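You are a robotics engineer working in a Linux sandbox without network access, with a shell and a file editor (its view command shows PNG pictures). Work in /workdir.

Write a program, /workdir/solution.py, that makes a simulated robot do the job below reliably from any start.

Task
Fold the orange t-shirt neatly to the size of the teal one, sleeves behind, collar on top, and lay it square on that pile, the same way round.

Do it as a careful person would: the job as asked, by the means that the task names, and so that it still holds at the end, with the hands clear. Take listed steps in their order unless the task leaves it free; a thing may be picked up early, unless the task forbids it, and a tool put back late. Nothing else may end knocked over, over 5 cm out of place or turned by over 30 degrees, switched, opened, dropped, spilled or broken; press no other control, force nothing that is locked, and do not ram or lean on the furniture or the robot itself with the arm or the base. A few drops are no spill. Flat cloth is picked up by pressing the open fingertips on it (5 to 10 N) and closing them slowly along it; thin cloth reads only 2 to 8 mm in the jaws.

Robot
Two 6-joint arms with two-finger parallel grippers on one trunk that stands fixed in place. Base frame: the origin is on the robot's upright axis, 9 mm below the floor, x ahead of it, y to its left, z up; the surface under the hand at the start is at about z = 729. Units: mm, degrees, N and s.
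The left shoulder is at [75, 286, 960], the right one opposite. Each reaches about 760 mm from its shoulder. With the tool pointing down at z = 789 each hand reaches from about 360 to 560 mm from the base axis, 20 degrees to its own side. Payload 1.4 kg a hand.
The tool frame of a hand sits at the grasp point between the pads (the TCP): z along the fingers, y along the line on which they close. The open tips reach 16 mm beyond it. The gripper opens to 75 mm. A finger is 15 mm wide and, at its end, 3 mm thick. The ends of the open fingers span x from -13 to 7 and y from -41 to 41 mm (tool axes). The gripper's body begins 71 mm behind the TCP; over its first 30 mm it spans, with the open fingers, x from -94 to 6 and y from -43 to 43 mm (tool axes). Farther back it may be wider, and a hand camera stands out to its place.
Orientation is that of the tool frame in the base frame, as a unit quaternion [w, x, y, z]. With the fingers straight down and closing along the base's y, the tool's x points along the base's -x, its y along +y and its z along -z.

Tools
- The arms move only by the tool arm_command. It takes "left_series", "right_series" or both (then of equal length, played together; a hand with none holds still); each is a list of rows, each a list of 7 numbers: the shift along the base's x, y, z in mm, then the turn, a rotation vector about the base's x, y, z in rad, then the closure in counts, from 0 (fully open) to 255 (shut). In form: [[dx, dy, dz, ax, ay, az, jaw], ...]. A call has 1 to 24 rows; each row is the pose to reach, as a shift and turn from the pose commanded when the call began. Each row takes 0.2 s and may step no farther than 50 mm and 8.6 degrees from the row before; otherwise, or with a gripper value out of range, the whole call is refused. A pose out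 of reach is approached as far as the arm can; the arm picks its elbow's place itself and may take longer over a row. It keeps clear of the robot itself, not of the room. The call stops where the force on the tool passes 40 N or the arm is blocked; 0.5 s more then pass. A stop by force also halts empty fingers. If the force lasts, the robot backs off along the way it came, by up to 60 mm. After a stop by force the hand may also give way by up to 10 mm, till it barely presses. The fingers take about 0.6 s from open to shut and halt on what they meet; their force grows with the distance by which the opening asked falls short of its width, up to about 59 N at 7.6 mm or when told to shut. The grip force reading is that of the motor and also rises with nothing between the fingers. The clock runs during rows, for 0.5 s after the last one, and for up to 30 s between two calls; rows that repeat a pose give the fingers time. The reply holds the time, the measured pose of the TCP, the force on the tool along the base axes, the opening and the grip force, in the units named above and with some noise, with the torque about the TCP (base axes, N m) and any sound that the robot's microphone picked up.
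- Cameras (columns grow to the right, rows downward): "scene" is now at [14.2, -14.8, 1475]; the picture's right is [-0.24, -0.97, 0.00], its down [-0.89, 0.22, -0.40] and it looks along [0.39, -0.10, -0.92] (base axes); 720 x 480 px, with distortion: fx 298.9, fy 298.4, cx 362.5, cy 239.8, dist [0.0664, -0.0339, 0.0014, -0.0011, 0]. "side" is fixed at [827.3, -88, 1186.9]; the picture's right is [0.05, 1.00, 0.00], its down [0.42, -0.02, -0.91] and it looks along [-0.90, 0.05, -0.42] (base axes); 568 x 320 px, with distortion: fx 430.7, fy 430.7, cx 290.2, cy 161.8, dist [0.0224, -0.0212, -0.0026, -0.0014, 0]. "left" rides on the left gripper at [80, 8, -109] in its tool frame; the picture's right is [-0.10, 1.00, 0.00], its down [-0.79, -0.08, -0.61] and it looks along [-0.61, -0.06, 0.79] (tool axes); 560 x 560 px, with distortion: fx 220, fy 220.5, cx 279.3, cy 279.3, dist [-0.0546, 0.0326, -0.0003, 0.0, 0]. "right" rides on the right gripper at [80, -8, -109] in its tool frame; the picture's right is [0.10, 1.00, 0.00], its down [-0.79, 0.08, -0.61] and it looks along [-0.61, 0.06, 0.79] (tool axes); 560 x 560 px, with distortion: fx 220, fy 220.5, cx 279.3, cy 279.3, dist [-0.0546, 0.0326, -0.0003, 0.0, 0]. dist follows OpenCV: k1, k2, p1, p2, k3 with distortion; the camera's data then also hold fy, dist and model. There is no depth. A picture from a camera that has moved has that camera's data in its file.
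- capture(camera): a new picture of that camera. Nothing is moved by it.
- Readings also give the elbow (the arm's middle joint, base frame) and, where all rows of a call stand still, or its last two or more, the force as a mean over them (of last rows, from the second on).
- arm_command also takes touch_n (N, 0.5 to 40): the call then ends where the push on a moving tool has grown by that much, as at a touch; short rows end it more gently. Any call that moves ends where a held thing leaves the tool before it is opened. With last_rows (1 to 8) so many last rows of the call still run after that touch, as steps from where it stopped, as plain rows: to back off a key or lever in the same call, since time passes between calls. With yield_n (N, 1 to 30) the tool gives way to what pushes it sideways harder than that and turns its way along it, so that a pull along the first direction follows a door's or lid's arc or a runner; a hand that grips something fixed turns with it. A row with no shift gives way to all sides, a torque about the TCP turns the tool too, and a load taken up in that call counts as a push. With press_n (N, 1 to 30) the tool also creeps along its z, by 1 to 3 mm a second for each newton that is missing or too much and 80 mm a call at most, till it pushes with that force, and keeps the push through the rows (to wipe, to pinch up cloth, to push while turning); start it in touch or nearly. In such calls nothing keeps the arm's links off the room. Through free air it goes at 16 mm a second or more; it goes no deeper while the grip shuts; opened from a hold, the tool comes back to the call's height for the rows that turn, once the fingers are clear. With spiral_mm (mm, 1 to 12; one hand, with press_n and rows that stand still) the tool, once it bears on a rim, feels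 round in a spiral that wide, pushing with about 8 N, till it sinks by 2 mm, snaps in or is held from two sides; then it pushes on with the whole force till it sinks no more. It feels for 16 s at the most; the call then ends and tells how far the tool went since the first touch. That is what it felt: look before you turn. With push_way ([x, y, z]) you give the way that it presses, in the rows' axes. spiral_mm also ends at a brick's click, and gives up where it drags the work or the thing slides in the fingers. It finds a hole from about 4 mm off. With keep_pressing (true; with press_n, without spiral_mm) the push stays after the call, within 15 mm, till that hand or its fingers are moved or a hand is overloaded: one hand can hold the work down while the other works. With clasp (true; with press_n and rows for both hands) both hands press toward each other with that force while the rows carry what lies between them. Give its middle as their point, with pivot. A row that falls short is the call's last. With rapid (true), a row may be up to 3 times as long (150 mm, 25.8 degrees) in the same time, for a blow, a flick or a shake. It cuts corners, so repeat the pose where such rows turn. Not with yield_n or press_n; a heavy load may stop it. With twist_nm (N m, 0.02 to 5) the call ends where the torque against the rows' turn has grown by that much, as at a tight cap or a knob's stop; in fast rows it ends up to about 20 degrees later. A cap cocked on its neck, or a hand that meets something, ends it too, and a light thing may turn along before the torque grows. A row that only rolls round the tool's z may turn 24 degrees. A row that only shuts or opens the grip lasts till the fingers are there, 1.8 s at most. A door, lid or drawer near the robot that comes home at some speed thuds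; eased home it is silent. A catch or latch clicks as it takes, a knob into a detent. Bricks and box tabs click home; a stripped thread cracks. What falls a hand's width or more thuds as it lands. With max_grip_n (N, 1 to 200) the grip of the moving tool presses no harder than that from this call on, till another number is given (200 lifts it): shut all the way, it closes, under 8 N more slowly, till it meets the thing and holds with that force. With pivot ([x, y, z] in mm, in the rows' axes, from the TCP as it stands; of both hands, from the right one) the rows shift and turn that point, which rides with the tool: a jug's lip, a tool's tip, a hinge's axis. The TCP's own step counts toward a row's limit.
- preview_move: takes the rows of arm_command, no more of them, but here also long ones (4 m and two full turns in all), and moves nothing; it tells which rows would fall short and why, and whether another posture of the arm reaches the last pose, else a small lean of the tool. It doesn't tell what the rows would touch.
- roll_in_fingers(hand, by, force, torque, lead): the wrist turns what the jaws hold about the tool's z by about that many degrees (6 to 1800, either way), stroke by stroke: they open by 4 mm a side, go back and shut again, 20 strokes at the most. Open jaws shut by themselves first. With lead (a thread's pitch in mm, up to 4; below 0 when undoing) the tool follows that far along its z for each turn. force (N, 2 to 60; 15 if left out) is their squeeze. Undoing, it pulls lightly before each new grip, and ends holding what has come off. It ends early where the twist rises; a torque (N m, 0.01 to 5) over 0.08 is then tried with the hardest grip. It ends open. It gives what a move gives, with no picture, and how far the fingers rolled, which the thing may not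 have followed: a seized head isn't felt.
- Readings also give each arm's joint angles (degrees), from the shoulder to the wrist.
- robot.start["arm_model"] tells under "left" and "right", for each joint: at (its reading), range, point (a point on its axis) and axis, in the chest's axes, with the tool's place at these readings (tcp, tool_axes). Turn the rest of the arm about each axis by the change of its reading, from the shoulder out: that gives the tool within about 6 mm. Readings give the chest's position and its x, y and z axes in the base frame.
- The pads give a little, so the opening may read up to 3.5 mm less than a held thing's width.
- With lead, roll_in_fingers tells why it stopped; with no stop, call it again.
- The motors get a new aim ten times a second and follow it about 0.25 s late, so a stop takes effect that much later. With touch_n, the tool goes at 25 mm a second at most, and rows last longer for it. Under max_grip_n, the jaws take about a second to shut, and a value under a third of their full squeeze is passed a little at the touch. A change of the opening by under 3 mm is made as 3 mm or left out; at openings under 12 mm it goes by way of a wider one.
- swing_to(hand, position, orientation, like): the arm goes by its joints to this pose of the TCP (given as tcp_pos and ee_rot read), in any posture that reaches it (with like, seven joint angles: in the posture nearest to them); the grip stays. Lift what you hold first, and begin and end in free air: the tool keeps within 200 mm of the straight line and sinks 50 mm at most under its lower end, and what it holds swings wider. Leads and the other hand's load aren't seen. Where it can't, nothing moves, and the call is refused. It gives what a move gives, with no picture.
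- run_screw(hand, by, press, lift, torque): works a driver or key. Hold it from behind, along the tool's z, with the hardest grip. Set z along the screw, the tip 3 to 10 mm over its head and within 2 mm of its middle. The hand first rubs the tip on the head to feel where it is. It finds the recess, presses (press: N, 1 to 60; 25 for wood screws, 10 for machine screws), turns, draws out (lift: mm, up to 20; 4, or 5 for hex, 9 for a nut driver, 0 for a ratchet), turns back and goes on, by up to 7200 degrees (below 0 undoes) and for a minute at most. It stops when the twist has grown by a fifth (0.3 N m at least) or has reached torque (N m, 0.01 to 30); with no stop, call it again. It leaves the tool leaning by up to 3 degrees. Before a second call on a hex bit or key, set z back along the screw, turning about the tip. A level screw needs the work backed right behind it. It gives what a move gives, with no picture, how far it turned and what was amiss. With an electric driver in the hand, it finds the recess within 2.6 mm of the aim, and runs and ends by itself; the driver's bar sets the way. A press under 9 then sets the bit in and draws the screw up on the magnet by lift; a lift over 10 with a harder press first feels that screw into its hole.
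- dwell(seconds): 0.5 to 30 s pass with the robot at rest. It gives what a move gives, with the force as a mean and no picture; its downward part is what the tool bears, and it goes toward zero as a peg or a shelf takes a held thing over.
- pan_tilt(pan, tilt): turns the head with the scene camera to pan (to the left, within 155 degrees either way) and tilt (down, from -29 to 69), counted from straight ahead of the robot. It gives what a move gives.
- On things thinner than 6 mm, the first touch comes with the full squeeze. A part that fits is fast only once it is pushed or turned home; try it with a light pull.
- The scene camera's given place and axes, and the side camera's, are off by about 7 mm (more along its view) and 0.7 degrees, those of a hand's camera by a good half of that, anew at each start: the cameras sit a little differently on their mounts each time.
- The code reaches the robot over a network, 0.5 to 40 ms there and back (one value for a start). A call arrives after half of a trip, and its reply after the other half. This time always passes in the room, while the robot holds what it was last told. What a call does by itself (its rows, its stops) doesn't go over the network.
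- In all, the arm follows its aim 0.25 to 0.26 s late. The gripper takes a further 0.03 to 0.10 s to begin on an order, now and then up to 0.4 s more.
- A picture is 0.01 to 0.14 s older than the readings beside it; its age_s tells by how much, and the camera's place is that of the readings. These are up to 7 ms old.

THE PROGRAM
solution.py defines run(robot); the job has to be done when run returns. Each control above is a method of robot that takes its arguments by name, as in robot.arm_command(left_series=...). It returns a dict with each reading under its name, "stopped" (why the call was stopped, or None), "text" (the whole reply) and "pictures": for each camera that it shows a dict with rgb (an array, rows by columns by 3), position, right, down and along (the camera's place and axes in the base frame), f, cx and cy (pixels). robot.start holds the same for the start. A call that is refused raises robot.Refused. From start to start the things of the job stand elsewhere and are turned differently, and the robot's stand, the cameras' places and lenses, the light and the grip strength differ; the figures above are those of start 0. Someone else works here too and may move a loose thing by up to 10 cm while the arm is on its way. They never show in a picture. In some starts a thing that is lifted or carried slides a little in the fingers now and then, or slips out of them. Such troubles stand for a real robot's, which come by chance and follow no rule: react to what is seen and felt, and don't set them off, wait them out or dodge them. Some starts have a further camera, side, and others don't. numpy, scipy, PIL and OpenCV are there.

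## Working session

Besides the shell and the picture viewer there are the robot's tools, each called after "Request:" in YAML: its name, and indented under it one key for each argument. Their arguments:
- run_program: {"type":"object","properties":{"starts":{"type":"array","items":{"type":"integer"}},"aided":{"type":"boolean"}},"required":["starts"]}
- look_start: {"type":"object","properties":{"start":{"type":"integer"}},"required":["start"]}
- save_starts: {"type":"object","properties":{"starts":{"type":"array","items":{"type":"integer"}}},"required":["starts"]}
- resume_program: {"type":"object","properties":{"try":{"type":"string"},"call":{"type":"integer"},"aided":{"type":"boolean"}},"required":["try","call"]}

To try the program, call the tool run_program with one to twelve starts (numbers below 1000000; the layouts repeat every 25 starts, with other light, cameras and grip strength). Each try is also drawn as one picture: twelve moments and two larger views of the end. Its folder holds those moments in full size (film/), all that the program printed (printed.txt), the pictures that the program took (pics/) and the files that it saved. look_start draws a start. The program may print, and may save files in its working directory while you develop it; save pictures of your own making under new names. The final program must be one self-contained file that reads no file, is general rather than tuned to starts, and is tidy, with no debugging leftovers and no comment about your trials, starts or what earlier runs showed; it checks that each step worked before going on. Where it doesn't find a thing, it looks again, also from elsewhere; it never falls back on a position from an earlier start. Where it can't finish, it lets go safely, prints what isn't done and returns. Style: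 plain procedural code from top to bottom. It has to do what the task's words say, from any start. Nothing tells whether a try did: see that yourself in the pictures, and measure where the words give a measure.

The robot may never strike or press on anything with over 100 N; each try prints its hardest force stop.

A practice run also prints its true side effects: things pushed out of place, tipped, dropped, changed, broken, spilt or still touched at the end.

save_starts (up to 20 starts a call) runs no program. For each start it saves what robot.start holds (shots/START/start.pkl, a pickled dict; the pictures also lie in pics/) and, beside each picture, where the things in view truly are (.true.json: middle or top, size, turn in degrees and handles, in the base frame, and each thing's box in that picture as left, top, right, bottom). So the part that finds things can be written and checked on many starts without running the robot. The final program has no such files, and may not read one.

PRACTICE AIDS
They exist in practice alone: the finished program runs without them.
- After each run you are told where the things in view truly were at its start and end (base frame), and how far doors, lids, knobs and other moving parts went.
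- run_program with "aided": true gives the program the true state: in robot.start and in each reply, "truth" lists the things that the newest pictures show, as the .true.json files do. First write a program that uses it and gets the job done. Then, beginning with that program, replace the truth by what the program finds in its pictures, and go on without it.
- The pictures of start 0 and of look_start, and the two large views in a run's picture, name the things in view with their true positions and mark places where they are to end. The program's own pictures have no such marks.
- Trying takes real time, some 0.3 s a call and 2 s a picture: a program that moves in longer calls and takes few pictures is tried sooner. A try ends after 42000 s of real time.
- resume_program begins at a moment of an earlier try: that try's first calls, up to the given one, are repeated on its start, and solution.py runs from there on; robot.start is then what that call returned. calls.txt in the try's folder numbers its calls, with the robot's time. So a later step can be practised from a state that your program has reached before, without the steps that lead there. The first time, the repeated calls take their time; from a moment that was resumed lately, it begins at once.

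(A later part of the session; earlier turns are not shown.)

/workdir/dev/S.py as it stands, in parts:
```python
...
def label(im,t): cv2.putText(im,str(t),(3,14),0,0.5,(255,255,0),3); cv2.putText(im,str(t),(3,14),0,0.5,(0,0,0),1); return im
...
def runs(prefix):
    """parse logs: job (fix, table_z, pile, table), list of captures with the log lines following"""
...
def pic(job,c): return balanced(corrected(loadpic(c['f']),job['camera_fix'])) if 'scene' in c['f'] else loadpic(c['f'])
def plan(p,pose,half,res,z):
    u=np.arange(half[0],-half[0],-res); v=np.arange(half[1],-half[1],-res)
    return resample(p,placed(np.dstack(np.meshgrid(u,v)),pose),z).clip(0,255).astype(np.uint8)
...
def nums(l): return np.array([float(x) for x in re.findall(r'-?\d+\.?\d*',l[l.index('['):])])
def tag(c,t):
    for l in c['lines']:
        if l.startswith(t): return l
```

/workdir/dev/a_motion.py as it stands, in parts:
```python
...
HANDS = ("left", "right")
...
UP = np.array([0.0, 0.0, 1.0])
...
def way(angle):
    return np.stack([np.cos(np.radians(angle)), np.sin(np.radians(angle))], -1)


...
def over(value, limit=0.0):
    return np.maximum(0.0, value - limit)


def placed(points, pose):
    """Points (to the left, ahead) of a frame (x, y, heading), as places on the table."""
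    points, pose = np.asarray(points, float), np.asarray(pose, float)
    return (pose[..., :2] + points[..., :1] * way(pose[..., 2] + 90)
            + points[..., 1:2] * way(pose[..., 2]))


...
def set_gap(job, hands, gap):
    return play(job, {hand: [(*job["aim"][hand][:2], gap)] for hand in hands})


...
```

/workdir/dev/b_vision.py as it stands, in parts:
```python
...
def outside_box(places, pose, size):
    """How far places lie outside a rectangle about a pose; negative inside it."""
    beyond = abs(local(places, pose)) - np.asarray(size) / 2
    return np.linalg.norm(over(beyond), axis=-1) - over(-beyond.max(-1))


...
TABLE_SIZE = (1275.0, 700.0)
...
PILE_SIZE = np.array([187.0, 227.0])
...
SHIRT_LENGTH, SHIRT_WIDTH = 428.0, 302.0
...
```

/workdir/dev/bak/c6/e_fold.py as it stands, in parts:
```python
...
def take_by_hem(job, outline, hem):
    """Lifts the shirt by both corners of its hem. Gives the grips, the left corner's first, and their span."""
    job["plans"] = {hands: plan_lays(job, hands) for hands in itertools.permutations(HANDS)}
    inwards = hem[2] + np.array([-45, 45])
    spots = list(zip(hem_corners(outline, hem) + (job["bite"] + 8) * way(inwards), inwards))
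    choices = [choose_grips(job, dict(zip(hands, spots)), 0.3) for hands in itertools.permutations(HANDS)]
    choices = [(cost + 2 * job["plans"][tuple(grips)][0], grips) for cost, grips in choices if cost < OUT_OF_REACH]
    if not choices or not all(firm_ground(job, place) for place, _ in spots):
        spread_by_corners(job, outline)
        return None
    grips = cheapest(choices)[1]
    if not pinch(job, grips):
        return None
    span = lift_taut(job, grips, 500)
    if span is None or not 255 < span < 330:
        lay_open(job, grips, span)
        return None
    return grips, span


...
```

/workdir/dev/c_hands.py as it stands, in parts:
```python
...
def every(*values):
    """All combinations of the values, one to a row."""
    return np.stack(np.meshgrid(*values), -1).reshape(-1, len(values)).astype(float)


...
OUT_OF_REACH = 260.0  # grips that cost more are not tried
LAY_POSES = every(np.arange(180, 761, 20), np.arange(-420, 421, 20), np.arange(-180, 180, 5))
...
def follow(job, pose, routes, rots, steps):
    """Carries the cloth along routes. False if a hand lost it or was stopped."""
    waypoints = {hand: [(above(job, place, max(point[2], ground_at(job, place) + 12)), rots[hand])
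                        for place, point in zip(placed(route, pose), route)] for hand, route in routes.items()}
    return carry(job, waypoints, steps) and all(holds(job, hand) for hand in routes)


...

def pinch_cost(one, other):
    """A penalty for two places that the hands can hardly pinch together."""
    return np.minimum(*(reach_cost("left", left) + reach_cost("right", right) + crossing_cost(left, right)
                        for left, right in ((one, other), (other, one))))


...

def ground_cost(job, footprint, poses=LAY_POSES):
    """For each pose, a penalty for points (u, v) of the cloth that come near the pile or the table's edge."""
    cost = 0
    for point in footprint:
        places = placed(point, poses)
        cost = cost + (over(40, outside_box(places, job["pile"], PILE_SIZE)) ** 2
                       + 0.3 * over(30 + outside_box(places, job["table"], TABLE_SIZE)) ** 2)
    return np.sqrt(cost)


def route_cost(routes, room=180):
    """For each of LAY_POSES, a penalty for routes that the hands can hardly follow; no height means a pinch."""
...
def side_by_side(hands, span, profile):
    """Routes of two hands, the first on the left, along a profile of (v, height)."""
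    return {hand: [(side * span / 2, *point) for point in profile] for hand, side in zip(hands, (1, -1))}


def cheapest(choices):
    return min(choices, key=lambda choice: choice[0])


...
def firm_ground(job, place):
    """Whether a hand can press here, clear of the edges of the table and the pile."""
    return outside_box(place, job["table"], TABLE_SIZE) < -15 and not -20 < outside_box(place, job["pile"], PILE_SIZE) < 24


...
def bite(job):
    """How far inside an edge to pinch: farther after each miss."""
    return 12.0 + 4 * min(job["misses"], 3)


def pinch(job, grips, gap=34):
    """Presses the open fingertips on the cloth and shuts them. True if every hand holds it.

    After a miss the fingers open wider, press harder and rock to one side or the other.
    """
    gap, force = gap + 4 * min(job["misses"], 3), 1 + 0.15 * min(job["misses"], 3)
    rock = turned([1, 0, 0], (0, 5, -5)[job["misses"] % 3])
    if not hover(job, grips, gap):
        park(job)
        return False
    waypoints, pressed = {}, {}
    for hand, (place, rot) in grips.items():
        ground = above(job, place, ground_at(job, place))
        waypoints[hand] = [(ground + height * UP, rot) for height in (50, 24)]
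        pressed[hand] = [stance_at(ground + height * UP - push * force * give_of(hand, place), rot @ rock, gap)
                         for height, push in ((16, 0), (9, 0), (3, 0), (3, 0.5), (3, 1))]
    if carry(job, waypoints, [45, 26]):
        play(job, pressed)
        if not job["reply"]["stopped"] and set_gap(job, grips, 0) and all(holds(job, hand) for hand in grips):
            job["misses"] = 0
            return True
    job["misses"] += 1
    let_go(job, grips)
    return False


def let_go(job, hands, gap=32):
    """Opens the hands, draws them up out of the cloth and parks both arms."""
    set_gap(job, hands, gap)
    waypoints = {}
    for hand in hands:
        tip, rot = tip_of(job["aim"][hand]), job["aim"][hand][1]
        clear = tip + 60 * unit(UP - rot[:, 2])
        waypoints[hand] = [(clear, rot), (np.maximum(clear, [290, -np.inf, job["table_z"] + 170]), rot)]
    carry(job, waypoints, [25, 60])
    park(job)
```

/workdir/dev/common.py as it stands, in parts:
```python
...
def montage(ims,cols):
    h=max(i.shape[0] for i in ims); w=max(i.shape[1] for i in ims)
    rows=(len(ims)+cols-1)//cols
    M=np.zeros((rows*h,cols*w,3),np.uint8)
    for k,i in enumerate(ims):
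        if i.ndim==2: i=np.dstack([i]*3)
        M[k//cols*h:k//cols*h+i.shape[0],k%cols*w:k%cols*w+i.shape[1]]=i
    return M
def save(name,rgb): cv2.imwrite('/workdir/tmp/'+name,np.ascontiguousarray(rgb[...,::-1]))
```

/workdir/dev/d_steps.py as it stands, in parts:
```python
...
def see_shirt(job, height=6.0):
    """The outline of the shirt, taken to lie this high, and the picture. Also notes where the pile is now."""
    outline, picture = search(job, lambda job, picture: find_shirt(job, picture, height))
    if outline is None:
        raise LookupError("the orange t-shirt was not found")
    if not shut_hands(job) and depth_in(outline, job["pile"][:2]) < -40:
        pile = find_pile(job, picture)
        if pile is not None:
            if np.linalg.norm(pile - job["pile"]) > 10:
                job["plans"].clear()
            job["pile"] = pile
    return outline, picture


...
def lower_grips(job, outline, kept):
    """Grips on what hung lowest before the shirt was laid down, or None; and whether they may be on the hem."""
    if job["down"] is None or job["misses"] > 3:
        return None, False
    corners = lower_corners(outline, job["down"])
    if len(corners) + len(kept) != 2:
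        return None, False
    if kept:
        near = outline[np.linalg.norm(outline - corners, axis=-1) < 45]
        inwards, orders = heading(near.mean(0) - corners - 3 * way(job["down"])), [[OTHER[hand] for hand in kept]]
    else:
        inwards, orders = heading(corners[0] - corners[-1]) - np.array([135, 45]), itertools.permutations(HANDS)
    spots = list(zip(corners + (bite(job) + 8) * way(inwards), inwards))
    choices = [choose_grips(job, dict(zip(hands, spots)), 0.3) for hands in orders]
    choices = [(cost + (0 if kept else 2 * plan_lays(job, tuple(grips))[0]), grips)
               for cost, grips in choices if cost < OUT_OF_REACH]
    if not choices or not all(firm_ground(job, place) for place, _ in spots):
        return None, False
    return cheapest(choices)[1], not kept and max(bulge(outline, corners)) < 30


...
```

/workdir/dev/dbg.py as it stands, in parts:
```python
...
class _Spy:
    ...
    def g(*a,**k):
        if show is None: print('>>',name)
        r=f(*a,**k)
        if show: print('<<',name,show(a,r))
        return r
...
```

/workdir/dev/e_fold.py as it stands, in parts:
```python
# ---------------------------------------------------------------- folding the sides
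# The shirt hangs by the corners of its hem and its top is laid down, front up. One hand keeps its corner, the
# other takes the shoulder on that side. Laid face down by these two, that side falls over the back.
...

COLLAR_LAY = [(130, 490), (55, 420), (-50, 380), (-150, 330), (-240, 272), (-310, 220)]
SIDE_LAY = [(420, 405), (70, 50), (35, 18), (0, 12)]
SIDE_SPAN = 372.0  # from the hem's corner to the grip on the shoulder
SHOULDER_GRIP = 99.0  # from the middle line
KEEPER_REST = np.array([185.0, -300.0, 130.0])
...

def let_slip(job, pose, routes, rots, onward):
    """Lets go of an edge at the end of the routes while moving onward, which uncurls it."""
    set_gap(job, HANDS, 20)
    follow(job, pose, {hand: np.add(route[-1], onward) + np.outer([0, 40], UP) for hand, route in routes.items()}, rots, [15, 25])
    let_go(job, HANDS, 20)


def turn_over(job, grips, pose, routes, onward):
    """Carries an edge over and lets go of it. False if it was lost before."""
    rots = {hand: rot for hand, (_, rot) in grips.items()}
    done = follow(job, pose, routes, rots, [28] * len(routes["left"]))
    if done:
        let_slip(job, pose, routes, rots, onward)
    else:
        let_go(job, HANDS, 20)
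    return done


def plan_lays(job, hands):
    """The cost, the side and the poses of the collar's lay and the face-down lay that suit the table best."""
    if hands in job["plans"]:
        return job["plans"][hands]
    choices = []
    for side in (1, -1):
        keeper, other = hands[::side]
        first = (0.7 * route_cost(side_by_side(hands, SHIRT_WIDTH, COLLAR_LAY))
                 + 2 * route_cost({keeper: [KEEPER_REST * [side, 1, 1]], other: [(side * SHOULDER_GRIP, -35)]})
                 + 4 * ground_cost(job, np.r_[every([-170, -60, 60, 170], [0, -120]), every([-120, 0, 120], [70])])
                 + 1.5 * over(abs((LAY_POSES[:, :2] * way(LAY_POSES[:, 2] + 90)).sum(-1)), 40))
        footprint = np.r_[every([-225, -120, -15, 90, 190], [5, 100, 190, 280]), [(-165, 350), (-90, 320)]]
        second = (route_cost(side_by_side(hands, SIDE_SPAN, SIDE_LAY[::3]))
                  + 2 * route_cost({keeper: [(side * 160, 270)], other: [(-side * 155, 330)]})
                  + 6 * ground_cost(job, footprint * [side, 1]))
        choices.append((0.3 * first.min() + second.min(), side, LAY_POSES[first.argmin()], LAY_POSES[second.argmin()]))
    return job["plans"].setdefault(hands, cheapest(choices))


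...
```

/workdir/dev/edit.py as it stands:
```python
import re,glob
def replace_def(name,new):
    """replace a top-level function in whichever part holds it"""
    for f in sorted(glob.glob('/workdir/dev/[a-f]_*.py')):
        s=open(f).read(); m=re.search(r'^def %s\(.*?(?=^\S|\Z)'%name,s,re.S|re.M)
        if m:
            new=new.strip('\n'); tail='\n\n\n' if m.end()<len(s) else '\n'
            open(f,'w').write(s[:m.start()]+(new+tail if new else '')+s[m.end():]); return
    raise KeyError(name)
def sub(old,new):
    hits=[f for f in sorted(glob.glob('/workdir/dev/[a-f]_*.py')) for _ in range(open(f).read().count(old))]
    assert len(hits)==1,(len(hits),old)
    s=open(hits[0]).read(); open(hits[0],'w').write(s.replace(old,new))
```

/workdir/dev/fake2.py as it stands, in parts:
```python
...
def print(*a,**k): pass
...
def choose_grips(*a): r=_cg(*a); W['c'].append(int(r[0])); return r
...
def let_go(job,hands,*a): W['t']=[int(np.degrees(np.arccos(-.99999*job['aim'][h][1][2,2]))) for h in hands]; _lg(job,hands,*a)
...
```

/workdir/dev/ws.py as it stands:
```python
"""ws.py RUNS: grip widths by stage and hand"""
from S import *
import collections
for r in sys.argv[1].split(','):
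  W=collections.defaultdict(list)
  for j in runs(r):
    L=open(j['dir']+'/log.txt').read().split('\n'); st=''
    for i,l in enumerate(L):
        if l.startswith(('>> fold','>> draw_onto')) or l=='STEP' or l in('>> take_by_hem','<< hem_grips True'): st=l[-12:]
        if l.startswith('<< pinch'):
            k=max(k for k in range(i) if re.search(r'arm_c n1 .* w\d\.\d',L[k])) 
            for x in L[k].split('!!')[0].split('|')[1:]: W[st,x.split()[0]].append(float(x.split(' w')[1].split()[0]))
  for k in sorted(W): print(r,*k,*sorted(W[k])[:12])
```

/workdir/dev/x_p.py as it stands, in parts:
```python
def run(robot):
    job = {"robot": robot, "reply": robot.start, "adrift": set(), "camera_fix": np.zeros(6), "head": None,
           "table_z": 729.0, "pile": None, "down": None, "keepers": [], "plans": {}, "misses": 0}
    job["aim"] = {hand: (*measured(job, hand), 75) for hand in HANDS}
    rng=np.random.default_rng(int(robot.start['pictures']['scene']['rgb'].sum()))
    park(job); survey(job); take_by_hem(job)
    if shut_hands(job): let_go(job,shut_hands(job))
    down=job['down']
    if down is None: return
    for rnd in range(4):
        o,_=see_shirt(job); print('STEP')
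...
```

Request:
run_program:
  starts: [325,326,328,329,330,332,339,343,346,347,348,349]

```text
start 325: the program ran to its end; ended at 278 s after 132 calls; force stops 0; side effects: none; picture: runs/053_start325/film.png
truly, at the start (base frame, mm): orange t-shirt middle [343.0, -12.0, 751.0], its own corners (two of the hem, then the upper outer ends) [[311.0, -31.0, 722.0], [359.0, -30.0, 722.0], [416.0, -67.0, 722.0], [294.0, 70.0, 722.0]], the middle of its top edge [391.0, 31.0, 722.0], 20% lying open; folded teal t-shirt middle [385.0, -482.0, 752.0], turned -90.0 degrees; folded blue t-shirt middle [383.0, -479.0, 731.0], turned -93.0 degrees
truly, at the end (base frame, mm): orange t-shirt middle [550.0, -91.0, 729.0], its own corners (two of the hem, then the upper outer ends) [[444.0, 90.0, 723.0], [332.0, -156.0, 728.0], [535.0, -316.0, 727.0], [656.0, 113.0, 729.0]], the middle of its top edge [528.0, -68.0, 723.0], 59% lying open; folded teal t-shirt middle [385.0, -482.0, 752.0], turned -90.0 degrees; folded blue t-shirt middle [383.0, -479.0, 731.0], turned -93.0 degrees

start 326: the program ran to its end; ended at 282 s after 140 calls; force stops 0; side effects: none; picture: runs/053_start326/film.png
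truly, at the start (base frame, mm): orange t-shirt middle [417.0, 59.0, 749.0], its own corners (two of the hem, then the upper outer ends) [[392.0, 85.0, 721.0], [403.0, 39.0, 721.0], [379.0, -24.0, 720.0], [488.0, 123.0, 720.0]], the middle of its top edge [470.0, 20.0, 720.0], 21% lying open; folded teal t-shirt middle [266.0, -283.0, 750.0], turned -121.0 degrees; folded blue t-shirt middle [271.0, -276.0, 729.0], turned -123.0 degrees
truly, at the end (base frame, mm): orange t-shirt middle [576.0, 28.0, 727.0], its own corners (two of the hem, then the upper outer ends) [[382.0, 167.0, 721.0], [405.0, -136.0, 727.0], [624.0, -166.0, 738.0], [676.0, 238.0, 720.0]], the middle of its top edge [560.0, 41.0, 721.0], 66% lying open; folded teal t-shirt middle [266.0, -283.0, 750.0], turned -121.0 degrees; folded blue t-shirt middle [271.0, -276.0, 729.0], turned -123.0 degrees

start 328: the program ran to its end; ended at 276 s after 134 calls; force stops 0; side effects: none; picture: runs/053_start328/film.png
truly, at the start (base frame, mm): orange t-shirt middle [358.0, -102.0, 752.0], its own corners (two of the hem, then the upper outer ends) [[323.0, -113.0, 724.0], [369.0, -123.0, 724.0], [417.0, -171.0, 723.0], [329.0, -11.0, 723.0]], the middle of its top edge [415.0, -70.0, 724.0], 21% lying open; folded teal t-shirt middle [417.0, -384.0, 754.0], turned -63.0 degrees; folded blue t-shirt middle [413.0, -386.0, 732.0], turned -66.0 degrees
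truly, at the end (base frame, mm): orange t-shirt middle [556.0, -13.0, 729.0], its own corners (two of the hem, then the upper outer ends) [[379.0, 122.0, 725.0], [399.0, -159.0, 731.0], [581.0, -221.0, 723.0], [667.0, 215.0, 725.0]], the middle of its top edge [526.0, 25.0, 725.0], 64% lying open; folded teal t-shirt middle [417.0, -384.0, 754.0], turned -63.0 degrees; folded blue t-shirt middle [413.0, -386.0, 732.0], turned -66.0 degrees

start 329: the program ran to its end; ended at 241 s after 119 calls; force stops 1, the hardest at 46 N; side effects: none; picture: runs/053_start329/film.png
truly, at the start (base frame, mm): orange t-shirt middle [403.0, -93.0, 757.0], its own corners (two of the hem, then the upper outer ends) [[369.0, -105.0, 729.0], [415.0, -114.0, 729.0], [464.0, -161.0, 728.0], [373.0, -3.0, 728.0]], the middle of its top edge [460.0, -60.0, 729.0], 21% lying open
truly, at the end (base frame, mm): orange t-shirt middle [601.0, -41.0, 739.0], its own corners (two of the hem, then the upper outer ends) [[493.0, 4.0, 729.0], [451.0, -116.0, 729.0], [623.0, -171.0, 765.0], [667.0, 111.0, 730.0]], the middle of its top edge [509.0, -58.0, 729.0], 40% lying open; folded teal t-shirt middle [494.0, -526.0, 758.0], turned -108.0 degrees; folded blue t-shirt middle [492.0, -520.0, 737.0], turned -110.0 degrees

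start 330: the program ran to its end; ended at 269 s after 136 calls; force stops 0; side effects: none; picture: runs/053_start330/film.png
truly, at the start (base frame, mm): orange t-shirt middle [486.0, 26.0, 754.0], its own corners (two of the hem, then the upper outer ends) [[449.0, 22.0, 726.0], [492.0, 2.0, 726.0], [528.0, -56.0, 725.0], [478.0, 121.0, 725.0]], the middle of its top edge [548.0, 43.0, 725.0], 21% lying open; folded teal t-shirt middle [432.0, -363.0, 755.0], turned -82.0 degrees; folded blue t-shirt middle [432.0, -356.0, 734.0], turned -84.0 degrees
truly, at the end (base frame, mm): orange t-shirt middle [545.0, 1.0, 731.0], its own corners (two of the hem, then the upper outer ends) [[362.0, 117.0, 737.0], [379.0, -173.0, 729.0], [587.0, -199.0, 725.0], [630.0, 241.0, 735.0]], the middle of its top edge [525.0, 39.0, 726.0], 65% lying open; folded teal t-shirt middle [432.0, -363.0, 755.0], turned -82.0 degrees; folded blue t-shirt middle [432.0, -356.0, 734.0], turned -84.0 degrees

start 332: the program ran to its end; ended at 235 s after 130 calls; force stops 1, the hardest at 45 N; side effects: none; picture: runs/053_start332/film.png
truly, at the start (base frame, mm): orange t-shirt middle [420.0, 0.0, 744.0], its own corners (two of the hem, then the upper outer ends) [[386.0, -14.0, 716.0], [433.0, -20.0, 716.0], [484.0, -64.0, 715.0], [384.0, 89.0, 715.0]], the middle of its top edge [474.0, 36.0, 716.0], 21% lying open; folded teal t-shirt middle [418.0, -330.0, 745.0], turned -67.0 degrees; folded blue t-shirt middle [414.0, -331.0, 724.0], turned -69.0 degrees
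truly, at the end (base frame, mm): orange t-shirt middle [528.0, -32.0, 721.0], its own corners (two of the hem, then the upper outer ends) [[340.0, 111.0, 716.0], [365.0, -196.0, 717.0], [563.0, -250.0, 715.0], [640.0, 181.0, 718.0]], the middle of its top edge [498.0, -7.0, 717.0], 65% lying open; folded teal t-shirt middle [418.0, -330.0, 745.0], turned -67.0 degrees; folded blue t-shirt middle [414.0, -331.0, 724.0], turned -69.0 degrees

start 339: the program ran to its end; ended at 261 s after 136 calls; force stops 0; side effects: none; picture: runs/053_start339/film.png
truly, at the start (base frame, mm): orange t-shirt middle [299.0, -94.0, 750.0], its own corners (two of the hem, then the upper outer ends) [[263.0, -103.0, 721.0], [309.0, -116.0, 721.0], [353.0, -168.0, 721.0], [276.0, -1.0, 721.0]], the middle of its top edge [358.0, -67.0, 721.0], 21% lying open; folded teal t-shirt middle [442.0, -596.0, 751.0], turned -65.0 degrees; folded blue t-shirt middle [439.0, -596.0, 730.0], turned -68.0 degrees
truly, at the end (base frame, mm): orange t-shirt middle [542.0, -247.0, 728.0], its own corners (two of the hem, then the upper outer ends) [[334.0, -169.0, 733.0], [412.0, -449.0, 730.0], [609.0, -405.0, 744.0], [592.0, -1.0, 722.0]], the middle of its top edge [544.0, -215.0, 721.0], 66% lying open; folded teal t-shirt middle [442.0, -596.0, 751.0], turned -65.0 degrees; folded blue t-shirt middle [439.0, -596.0, 730.0], turned -68.0 degrees

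start 343: the program ran to its end; ended at 276 s after 140 calls; force stops 0; side effects: none; picture: runs/053_start343/film.png
truly, at the start (base frame, mm): orange t-shirt middle [439.0, 54.0, 758.0], its own corners (two of the hem, then the upper outer ends) [[402.0, 52.0, 729.0], [444.0, 30.0, 729.0], [477.0, -29.0, 729.0], [435.0, 150.0, 729.0]], the middle of its top edge [502.0, 69.0, 729.0], 21% lying open; folded teal t-shirt middle [450.0, -296.0, 759.0], turned -120.0 degrees; folded blue t-shirt middle [449.0, -287.0, 738.0], turned -123.0 degrees
truly, at the end (base frame, mm): orange t-shirt middle [516.0, 57.0, 734.0], its own corners (two of the hem, then the upper outer ends) [[333.0, 169.0, 734.0], [364.0, -100.0, 729.0], [533.0, -146.0, 729.0], [620.0, 290.0, 738.0]], the middle of its top edge [506.0, 89.0, 729.0], 63% lying open; folded teal t-shirt middle [450.0, -296.0, 759.0], turned -120.0 degrees; folded blue t-shirt middle [449.0, -287.0, 738.0], turned -123.0 degrees

start 346: the program ran to its end; ended at 249 s after 137 calls; force stops 0; side effects: none; picture: runs/053_start346/film.png
truly, at the start (base frame, mm): orange t-shirt middle [434.0, 268.0, 743.0], its own corners (two of the hem, then the upper outer ends) [[398.0, 275.0, 715.0], [433.0, 244.0, 715.0], [451.0, 179.0, 714.0], [453.0, 362.0, 714.0]], the middle of its top edge [499.0, 268.0, 715.0], 21% lying open; folded teal t-shirt middle [458.0, -170.0, 744.0], turned -94.0 degrees; folded blue t-shirt middle [457.0, -169.0, 723.0], turned -96.0 degrees
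truly, at the end (base frame, mm): orange t-shirt middle [537.0, 181.0, 720.0], its own corners (two of the hem, then the upper outer ends) [[333.0, 296.0, 715.0], [430.0, 1.0, 720.0], [572.0, -30.0, 714.0], [617.0, 419.0, 719.0]], the middle of its top edge [529.0, 208.0, 715.0], 64% lying open

start 347: the program ran to its end; ended at 295 s after 138 calls; force stops 0; side effects: none; picture: runs/053_start347/film.png
truly, at the start (base frame, mm): orange t-shirt middle [414.0, -101.0, 743.0], its own corners (two of the hem, then the upper outer ends) [[377.0, -99.0, 714.0], [416.0, -125.0, 714.0], [442.0, -188.0, 714.0], [420.0, -6.0, 714.0]], the middle of its top edge [478.0, -93.0, 714.0], 21% lying open; folded teal t-shirt middle [489.0, -416.0, 744.0], turned -63.0 degrees; folded blue t-shirt middle [486.0, -417.0, 723.0], turned -65.0 degrees
truly, at the end (base frame, mm): orange t-shirt middle [577.0, -71.0, 720.0], its own corners (two of the hem, then the upper outer ends) [[381.0, 35.0, 722.0], [424.0, -257.0, 718.0], [620.0, -224.0, 728.0], [667.0, 162.0, 720.0]], the middle of its top edge [583.0, -47.0, 714.0], 62% lying open; folded teal t-shirt middle [489.0, -416.0, 744.0], turned -63.0 degrees; folded blue t-shirt middle [486.0, -417.0, 723.0], turned -65.0 degrees

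start 348: the program ran to its end; ended at 270 s after 137 calls; force stops 0; side effects: none; picture: runs/053_start348/film.png
truly, at the start (base frame, mm): orange t-shirt middle [519.0, -94.0, 746.0], its own corners (two of the hem, then the upper outer ends) [[483.0, -98.0, 717.0], [526.0, -118.0, 717.0], [562.0, -175.0, 717.0], [511.0, 1.0, 717.0]], the middle of its top edge [582.0, -76.0, 717.0], 21% lying open; folded teal t-shirt middle [464.0, -458.0, 747.0], turned -110.0 degrees; folded blue t-shirt middle [462.0, -451.0, 726.0], turned -113.0 degrees
truly, at the end (base frame, mm): orange t-shirt middle [592.0, 16.0, 722.0], its own corners (two of the hem, then the upper outer ends) [[407.0, 145.0, 717.0], [429.0, -159.0, 726.0], [613.0, -192.0, 717.0], [699.0, 232.0, 726.0]], the middle of its top edge [558.0, 51.0, 718.0], 64% lying open; folded teal t-shirt middle [464.0, -458.0, 747.0], turned -110.0 degrees; folded blue t-shirt middle [462.0, -451.0, 726.0], turned -113.0 degrees

start 349: the program ran to its end; ended at 277 s after 137 calls; force stops 0; side effects: none; picture: runs/053_start349/film.png
truly, at the start (base frame, mm): orange t-shirt middle [428.0, -93.0, 749.0], its own corners (two of the hem, then the upper outer ends) [[402.0, -67.0, 721.0], [413.0, -113.0, 721.0], [390.0, -176.0, 720.0], [497.0, -28.0, 720.0]], the middle of its top edge [480.0, -131.0, 721.0], 21% lying open; folded teal t-shirt middle [262.0, -382.0, 750.0], turned -126.0 degrees; folded blue t-shirt middle [266.0, -377.0, 729.0], turned -129.0 degrees
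truly, at the end (base frame, mm): orange t-shirt middle [580.0, -48.0, 727.0], its own corners (two of the hem, then the upper outer ends) [[389.0, 68.0, 721.0], [424.0, -207.0, 722.0], [621.0, -220.0, 727.0], [661.0, 177.0, 720.0]], the middle of its top edge [564.0, -33.0, 721.0], 64% lying open; folded teal t-shirt middle [262.0, -382.0, 750.0], turned -126.0 degrees; folded blue t-shirt middle [266.0, -377.0, 729.0], turned -129.0 degrees
```

```bash
cd /workdir/dev; cat > pa.py <<'EOF'
import glob,numpy as np
T=[dict(eval(l[6:]),s=int(f.split('start')[1][:3])) for f in sorted(glob.glob('/workdir/runs/053*/log.txt')) for l in open(f) if l.startswith('TRIAL')]
def tab(name,f,T=T):
    ks=sorted({f(t) for t in T}); print(name.ljust(10),*['| %s: %d/%d w%.1f'%(k,sum(t['w']<.6 for t in g),len(g),np.median([t['w'] for t in g if t['w']>.6] or [0])) for k in ks for g in [[t for t in T if f(t)==k]]])
if __name__=='__main__':
    for k in ('hand','mode','inset','gap','along','force','tilt','rnd','s'): tab(k,lambda t:t[k])
    tab('lean',lambda t:int(np.sign(t['lean'])*(abs(t['lean'])>15))); tab('F',lambda t:int(np.clip(t['F']//3*3,0,15))); tab('z',lambda t:int(np.clip(t['z']//2*2,0,10))); tab('r',lambda t:int(t['r']//70*70)); tab('corner',lambda t:t['off']==0)
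    A=[t for t in T if not t['along']]; tab('innerlow',lambda t:int(round(t['innerlow']/6)),A); tab('outer on',lambda t:int((t['inset']-t['gap']/2)//5*5),A)
    B=[t for t in T if t['along']]; tab('B inset',lambda t:t['inset'],B); tab('B tilt',lambda t:(t['hand'][0],t['tilt']),B);  tab('B gap',lambda t:t['gap'],B)
EOF
python3 pa.py; grep -h "stopped" ../runs/053*/log.txt | cut -c1-250
```

```text
hand       | left: 23/163 w2.9 | right: 19/163 w3.0
mode       | fast: 11/102 w2.7 | slow: 14/124 w3.0 | soft: 17/100 w3.2
inset      | 13.0: 12/106 w2.8 | 20.0: 12/106 w3.0 | 28.0: 18/114 w3.1
gap        | 24.0: 27/102 w2.1 | 34.0: 10/98 w2.8 | 48.0: 5/126 w3.5
along      | 0.0: 15/161 w2.9 | 1.0: 27/165 w3.0
force      | 0.6: 16/111 w2.9 | 1.0: 16/104 w3.0 | 1.6: 10/111 w3.1
tilt       | -6.0: 17/112 w2.9 | 0.0: 6/112 w3.0 | 6.0: 19/102 w3.0
rnd        | 0: 9/108 w2.8 | 1: 18/112 w3.0 | 2: 15/106 w3.0
s          | 325: 1/30 w3.0 | 326: 3/30 w2.9 | 328: 6/28 w2.9 | 329: 1/18 w3.4 | 330: 5/30 w3.1 | 332: 4/28 w2.8 | 339: 3/22 w3.3 | 343: 5/30 w3.2 | 346: 3/24 w2.9 | 347: 4/28 w2.5 | 348: 4/30 w3.1 | 349: 3/28 w2.7
lean       | -1: 1/12 w2.2 | 0: 27/178 w3.0 | 1: 14/136 w3.0
F          | 0: 0/1 w3.4 | 3: 7/32 w2.9 | 6: 11/85 w2.8 | 9: 9/91 w3.0 | 12: 12/71 w3.1 | 15: 3/46 w3.1
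z          | 0: 4/14 w2.7 | 2: 2/28 w3.4 | 4: 9/67 w2.7 | 6: 13/83 w3.1 | 8: 6/51 w2.8 | 10: 8/83 w2.9
r          | 280: 1/11 w1.8 | 350: 19/112 w3.0 | 420: 16/136 w3.0 | 490: 4/55 w3.2 | 560: 2/12 w2.5
corner     | False: 33/256 w3.0 | True: 9/70 w2.9
innerlow   | -1: 6/65 w2.8 | 0: 3/49 w3.0 | 1: 6/47 w2.9
outer on   | -15: 1/22 w3.2 | -5: 1/40 w3.2 | 0: 3/47 w3.3 | 5: 2/15 w2.0 | 10: 1/12 w2.4 | 15: 7/25 w2.4
B inset    | 13.0: 8/53 w2.9 | 20.0: 9/52 w2.7 | 28.0: 10/60 w3.1
B tilt     | ('l', -6.0): 6/33 w3.1 | ('l', 0.0): 2/32 w3.2 | ('l', 6.0): 4/18 w2.8 | ('r', -6.0): 6/19 w3.6 | ('r', 0.0): 1/31 w2.8 | ('r', 6.0): 8/32 w2.8
B gap      | 24.0: 16/51 w2.0 | 34.0: 7/47 w3.0 | 48.0: 4/67 w3.6
#70 t114.2 arm_c n7 | l [466  42 756] F[1 0 1] w47.6 | r [430 -84 744] F[0 0 4] w34.1 !! stopped in row 7 (right hand): the force on the tool passed its limit at 46 N (the readings are from after the stop); the commanded pose is now the measured one
#99 t159.3 arm_c n1 | l [354  88 732] F[-3  1  5] w40.3 | r [ 395 -130  735] F[-4 -2  6] w2.0 !! stopped in row 1 (left hand): the force on the tool passed its limit at 45 N (the readings are from after the stop); the commanded pose is now the measur
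```

```bash
cd /workdir/dev; cat > pv.py <<'EOF'
"""pv.py RUN start:call,...: plan close views at the pinch that follows these captures"""
from S import *
ims=[]; want=[tuple(map(int,w.split(':'))) for w in sys.argv[2].split(',')]
for j in runs(sys.argv[1]):
    for c in j['caps']:
        l=tag(c,'<< pinch')
        if l and any(j['n']==n and a<=c['call']<=b for n,a,b in want):
            G=[(nums(p),float(y)) for p,y in re.findall(r'[lr] (\[.*?\]) yaw(-?\d+)',l)]; m=np.mean([g[0] for g in G],0); H=130; res=1.05
            im=plan(pic(j,c),np.r_[m,0],(H,H),res,j['table_z']+8).copy()
            for p,y in G:
                for s in(17,-17): cv2.circle(im,((H-(p+s*way(y+90)-m)[::-1])/res).astype(int).tolist(),3,(0,0,255))
            ims.append(label(im,'%d #%d %s'%(j['n'],c['call'],l[-5:])))
save('m.png',montage(ims,6))
EOF
python3 pv.py 052 324:100:120,309:126:137,313:135:156,302:117:125,308:95:102,316:99:106,312:118:124
```

```text
(no output)
```

View /workdir/tmp/m.png

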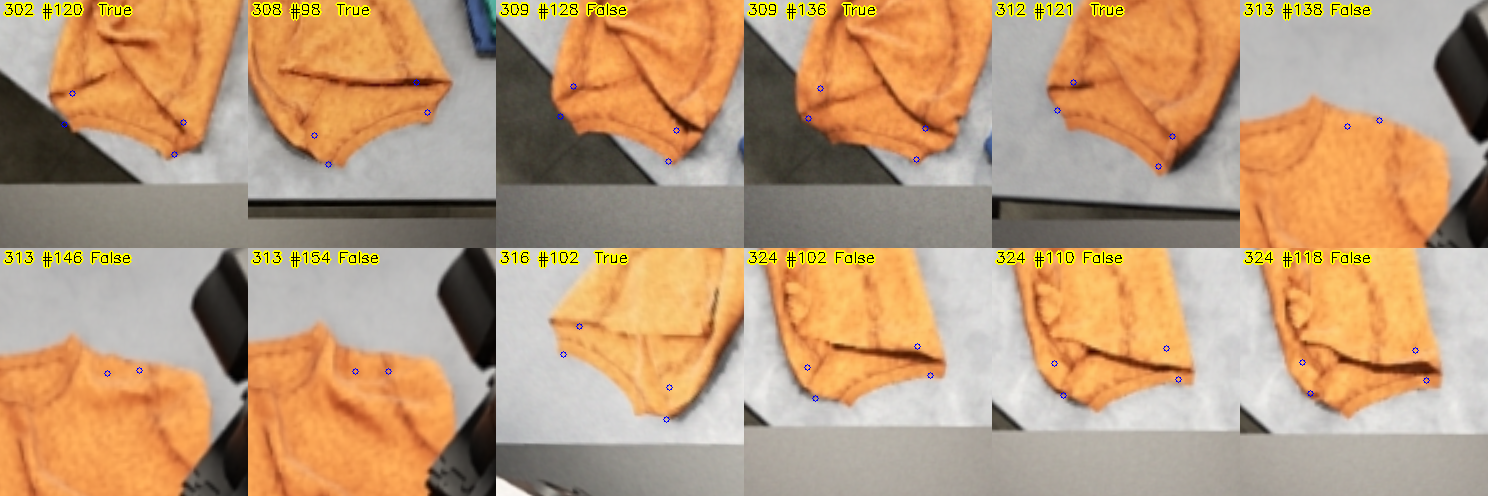

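```bash
cd /workdir/dev; cat > /tmp/e5.py <<'EOF'
import sys; sys.path.insert(0,'/workdir/dev')
from edit import *
sub('def pinch(job, grips, gap=34):','def pinch(job, grips, gap=46):')
sub('def let_go(job, hands, gap=32):','def let_go(job, hands, gap=40):')
sub('return 12.0 + 4 * min(job["misses"], 3)','return 13.0 + 2 * min(job["misses"], 3)')
sub('(0, 5, -5)[','(0, 6, -6)[')
replace_def('pinch_cost','')
replace_def('ground_cost','''
def ground_cost(job, footprint, poses=LAY_POSES):
    """For each pose, a penalty for points (u, v) of the cloth that come near the pile or the table's edge."""
    cost = 0
    for point in footprint:
        places = placed(point, poses)
        overhang = outside_box(places, job["table"], TABLE_SIZE)
        cost = (cost + over(40, outside_box(places, job["pile"], PILE_SIZE)) ** 2
                + 0.3 * over(30 + overhang) ** 2 + over(overhang) ** 2)
    return np.sqrt(cost)
''')
s=open('/workdir/dev/e_fold.py').read()
a=s.index('# The shirt hangs by'); b=s.index('COLLAR_LAY =')
s=s[:a]+'''# The shirt hangs by the corners of its hem and its top is laid down. One hand, the keeper, holds on to its corner;
# the other takes the shoulder on that side. Laid face down by these two, that side falls over the back.
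# In both lays the first of the hands is on the pose's left; side is 1 if that one is the keeper, else -1.

'''+s[b:]
open('/workdir/dev/e_fold.py','w').write(s)
replace_def('let_slip','')
replace_def('turn_over','''
def turn_over(job, grips, pose, routes, onward):
    """Carries an edge over and lets go of it while moving onward, which uncurls it. False if it was lost before."""
    rots = {hand: rot for hand, (_, rot) in grips.items()}
    done = follow(job, pose, routes, rots, [28] * len(routes["left"]))
    if done:
        set_gap(job, HANDS, 24)
        follow(job, pose, {hand: route[-1] + onward + np.outer([0, 40], UP) for hand, route in routes.items()}, rots, [15, 25])
    let_go(job, HANDS, 24)
    return done
''')
replace_def('plan_lays','''
def plan_lays(job):
    """For each order of the hands and each keeper: the cost and the best pose of the collar's lay, and of the side's."""
    if job["plans"]:
        return job["plans"]
    collar_lays, side_lays = {}, {}
    top = np.r_[every([-170, -60, 60, 170], [0, -120]), every([-120, 0, 120], [70, -200])]
    body = np.r_[every([-225, -120, -15, 90, 190], [5, 100, 190, 280]), [(-165, 350), (-90, 320)]]
    askew_to_camera = over(abs((LAY_POSES[:, :2] * way(LAY_POSES[:, 2] + 90)).sum(-1)), 40)
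    top_cost = 4 * ground_cost(job, top) + 1.5 * askew_to_camera
    for side in (1, -1):
        body_cost = 6 * ground_cost(job, body * [side, 1])
        for hands in itertools.permutations(HANDS):
            keeper, other = hands[::side]
            cost = (top_cost + 0.7 * route_cost(side_by_side(hands, SHIRT_WIDTH, COLLAR_LAY))
                    + 2 * route_cost({keeper: [KEEPER_REST * [side, 1, 1]], other: [(side * SHOULDER_GRIP, -50)]}))
            collar_lays[hands, keeper] = cost.min(), LAY_POSES[cost.argmin()]
            cost = (body_cost + route_cost(side_by_side(hands, SIDE_SPAN, SIDE_LAY[::3]))
                    + 2 * route_cost({keeper: [(side * 160, 270)], other: [(-side * 155, 330)]}))
            side_lays[hands, keeper] = cost.min(), LAY_POSES[cost.argmin()]
    job["plans"] = collar_lays, side_lays
    return job["plans"]
''')
sub('job["plans"].clear()','job["plans"] = None'); sub('"plans": {}','"plans": None')
sub('''    choices = [choose_grips(job, dict(zip(hands, spots)), 0.3) for hands in orders]
    choices = [(cost + (0 if kept else 2 * plan_lays(job, tuple(grips))[0]), grips)
               for cost, grips in choices if cost < OUT_OF_REACH]
    if not choices or not all(firm_ground(job, place) for place, _ in spots):
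        return None, False
    return cheapest(choices)[1], not kept and''','''    cost, grips = cheapest(choose_grips(job, dict(zip(hands, spots)), 0.3) for hands in orders)
    if cost > OUT_OF_REACH or not all(firm_ground(job, place) for place, _ in spots):
        return None, False
    return grips, not kept and''')
sub('            return grips, span\n','            return grips, min(span, 292)\n')
replace_def('change_hands','')
EOF
python3 /tmp/e5.py; cat > t6.py <<'EOF'
from S import *
L=pickle.load(open('layouts.pkl','rb'))
for j in runs('052'):
    if j['n'] in(308,315): L[j['n']]={k:j[k] for k in('pile','table','table_z')}
    if j['n']==310: L[10]={k:j[k] for k in('pile','table','table_z')}
for j in runs('045_start112'): L[112]={k:j[k] for k in('pile','table','table_z')}
pickle.dump(L,open('layouts.pkl','wb'))
for n in sorted(L):
    a,b=plan_lays(dict(L[n],plans=None)); print('%3d'%n,*['| '+'ta'[h!=HANDS]+' '+' '.join('%s %4.0f %4.0f'%(k[0],a[h,k][0],b[h,k][0]) for k in HANDS) for h in(HANDS,HANDS[::-1])])
EOF
python3 t6.py; grep -h "PLAN collar" ../runs/052*/log.txt | awk '$5>"m0.6"' | sed -E 's/([0-9])\.[0-9]+([] ])/\1\2/g; s/ +/ /g' | cut -c12-; python3 ws.py 045 | grep pile
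```

```text
  0 | t l   43    9 r   43    9 | a l  156    0 r  156    0
  1 | t l   43   64 r   43  161 | a l  161    5 r  156    0
  2 | t l  401  251 r   73  491 | a l  383   33 r  202   38
  3 | t l   43    9 r   43    9 | a l  156    3 r  156    0
  4 | t l   43  111 r   43   69 | a l  175    3 r  178    0
  5 | t l   43   37 r   43   15 | a l  156    5 r  156    0
  6 | t l  219  501 r   56  735 | a l  297   79 r  211  130
  7 | t l   78   14 r   43   26 | a l  170    5 r  156    3
  8 | t l   43   29 r   43   39 | a l  156    0 r  170    5
  9 | t l  170  611 r   52  469 | a l  251   51 r  217   16
 10 | t l   90  497 r  338  287 | a l  207   43 r  356   24
 11 | t l   58  609 r  170  674 | a l  211  106 r  266   72
 12 | t l  598  402 r  537  151 | a l  721   55 r  352   25
 13 | t l   43   88 r   43   62 | a l  156    0 r  156    5
 14 | t l   43    9 r   43    9 | a l  156    0 r  156    0
 15 | t l   43    9 r   43   26 | a l  156    0 r  156    0
 16 | t l  498  144 r  446   63 | a l  426  158 r  253   81
 17 | t l  285  840 r  136  791 | a l  348  213 r  297   70
 18 | t l  215   22 r   50   26 | a l  206    5 r  157    5
 19 | t l  964  358 r  527  288 | a l  816  411 r  407  366
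 20 | t l  604  237 r  543  135 | a l  512  595 r  349  505
 21 | t l  626  175 r  187   39 | a l  539   12 r  203    7
 22 | t l   43    9 r   43    9 | a l  156    0 r  156    0
 23 | t l   43  101 r   43   92 | a l  178    3 r  178    3
 24 | t l   43   88 r   43  110 | a l  156    0 r  170    5
112 | t l  327  878 r  900  649 | a l  385  227 r  802  140
308 | t l   43    9 r   43    9 | a l  156    3 r  156    0
315 | t l   50  313 r  136  194 | a l  157   12 r  222   16
 12 w103 m0 [ 497 -105 2] [-21 -4] [600. -80. 5.] 1
 34 w100 m0 [571 116 167] [-42 -50] [420. 100. 175.] 1
 29 w97 m0 [426 -48 -4] [-16 -34] [560. -40. 0.] 1
 21 w104 m0 [429 42 2] [ 6 -30] [560. 40. 0.] -1
 13 w101 m0 [522 9 161] [-3 -7 ] [420. 40. 165.] 1
 33 w95 m0 [444 228 5] [ 38. -16] [560. 200. 0.] -1
 20 w102 m0 [ 489 203 -174] [ 8 -29] [ 360. 200. -175.] 1
 18 w104 m0 [433 16 1] [-21 -26 ] [560. 40. 0.] -1
 17 w104 m0 [411 34 -1] [ 6 -49] [560. 20. -5.] -1
 23 w103 m0 [409 21 -6 ] [-29 -31] [540. 40. 0.] -1
 26 w95 m0 [432 -63 -6] [-35 -28] [560. -40. 0.] 1
045 aw_onto_pile l 7.2
045 aw_onto_pile r 4.9 5.2 5.3 6.0 6.5 6.8
```

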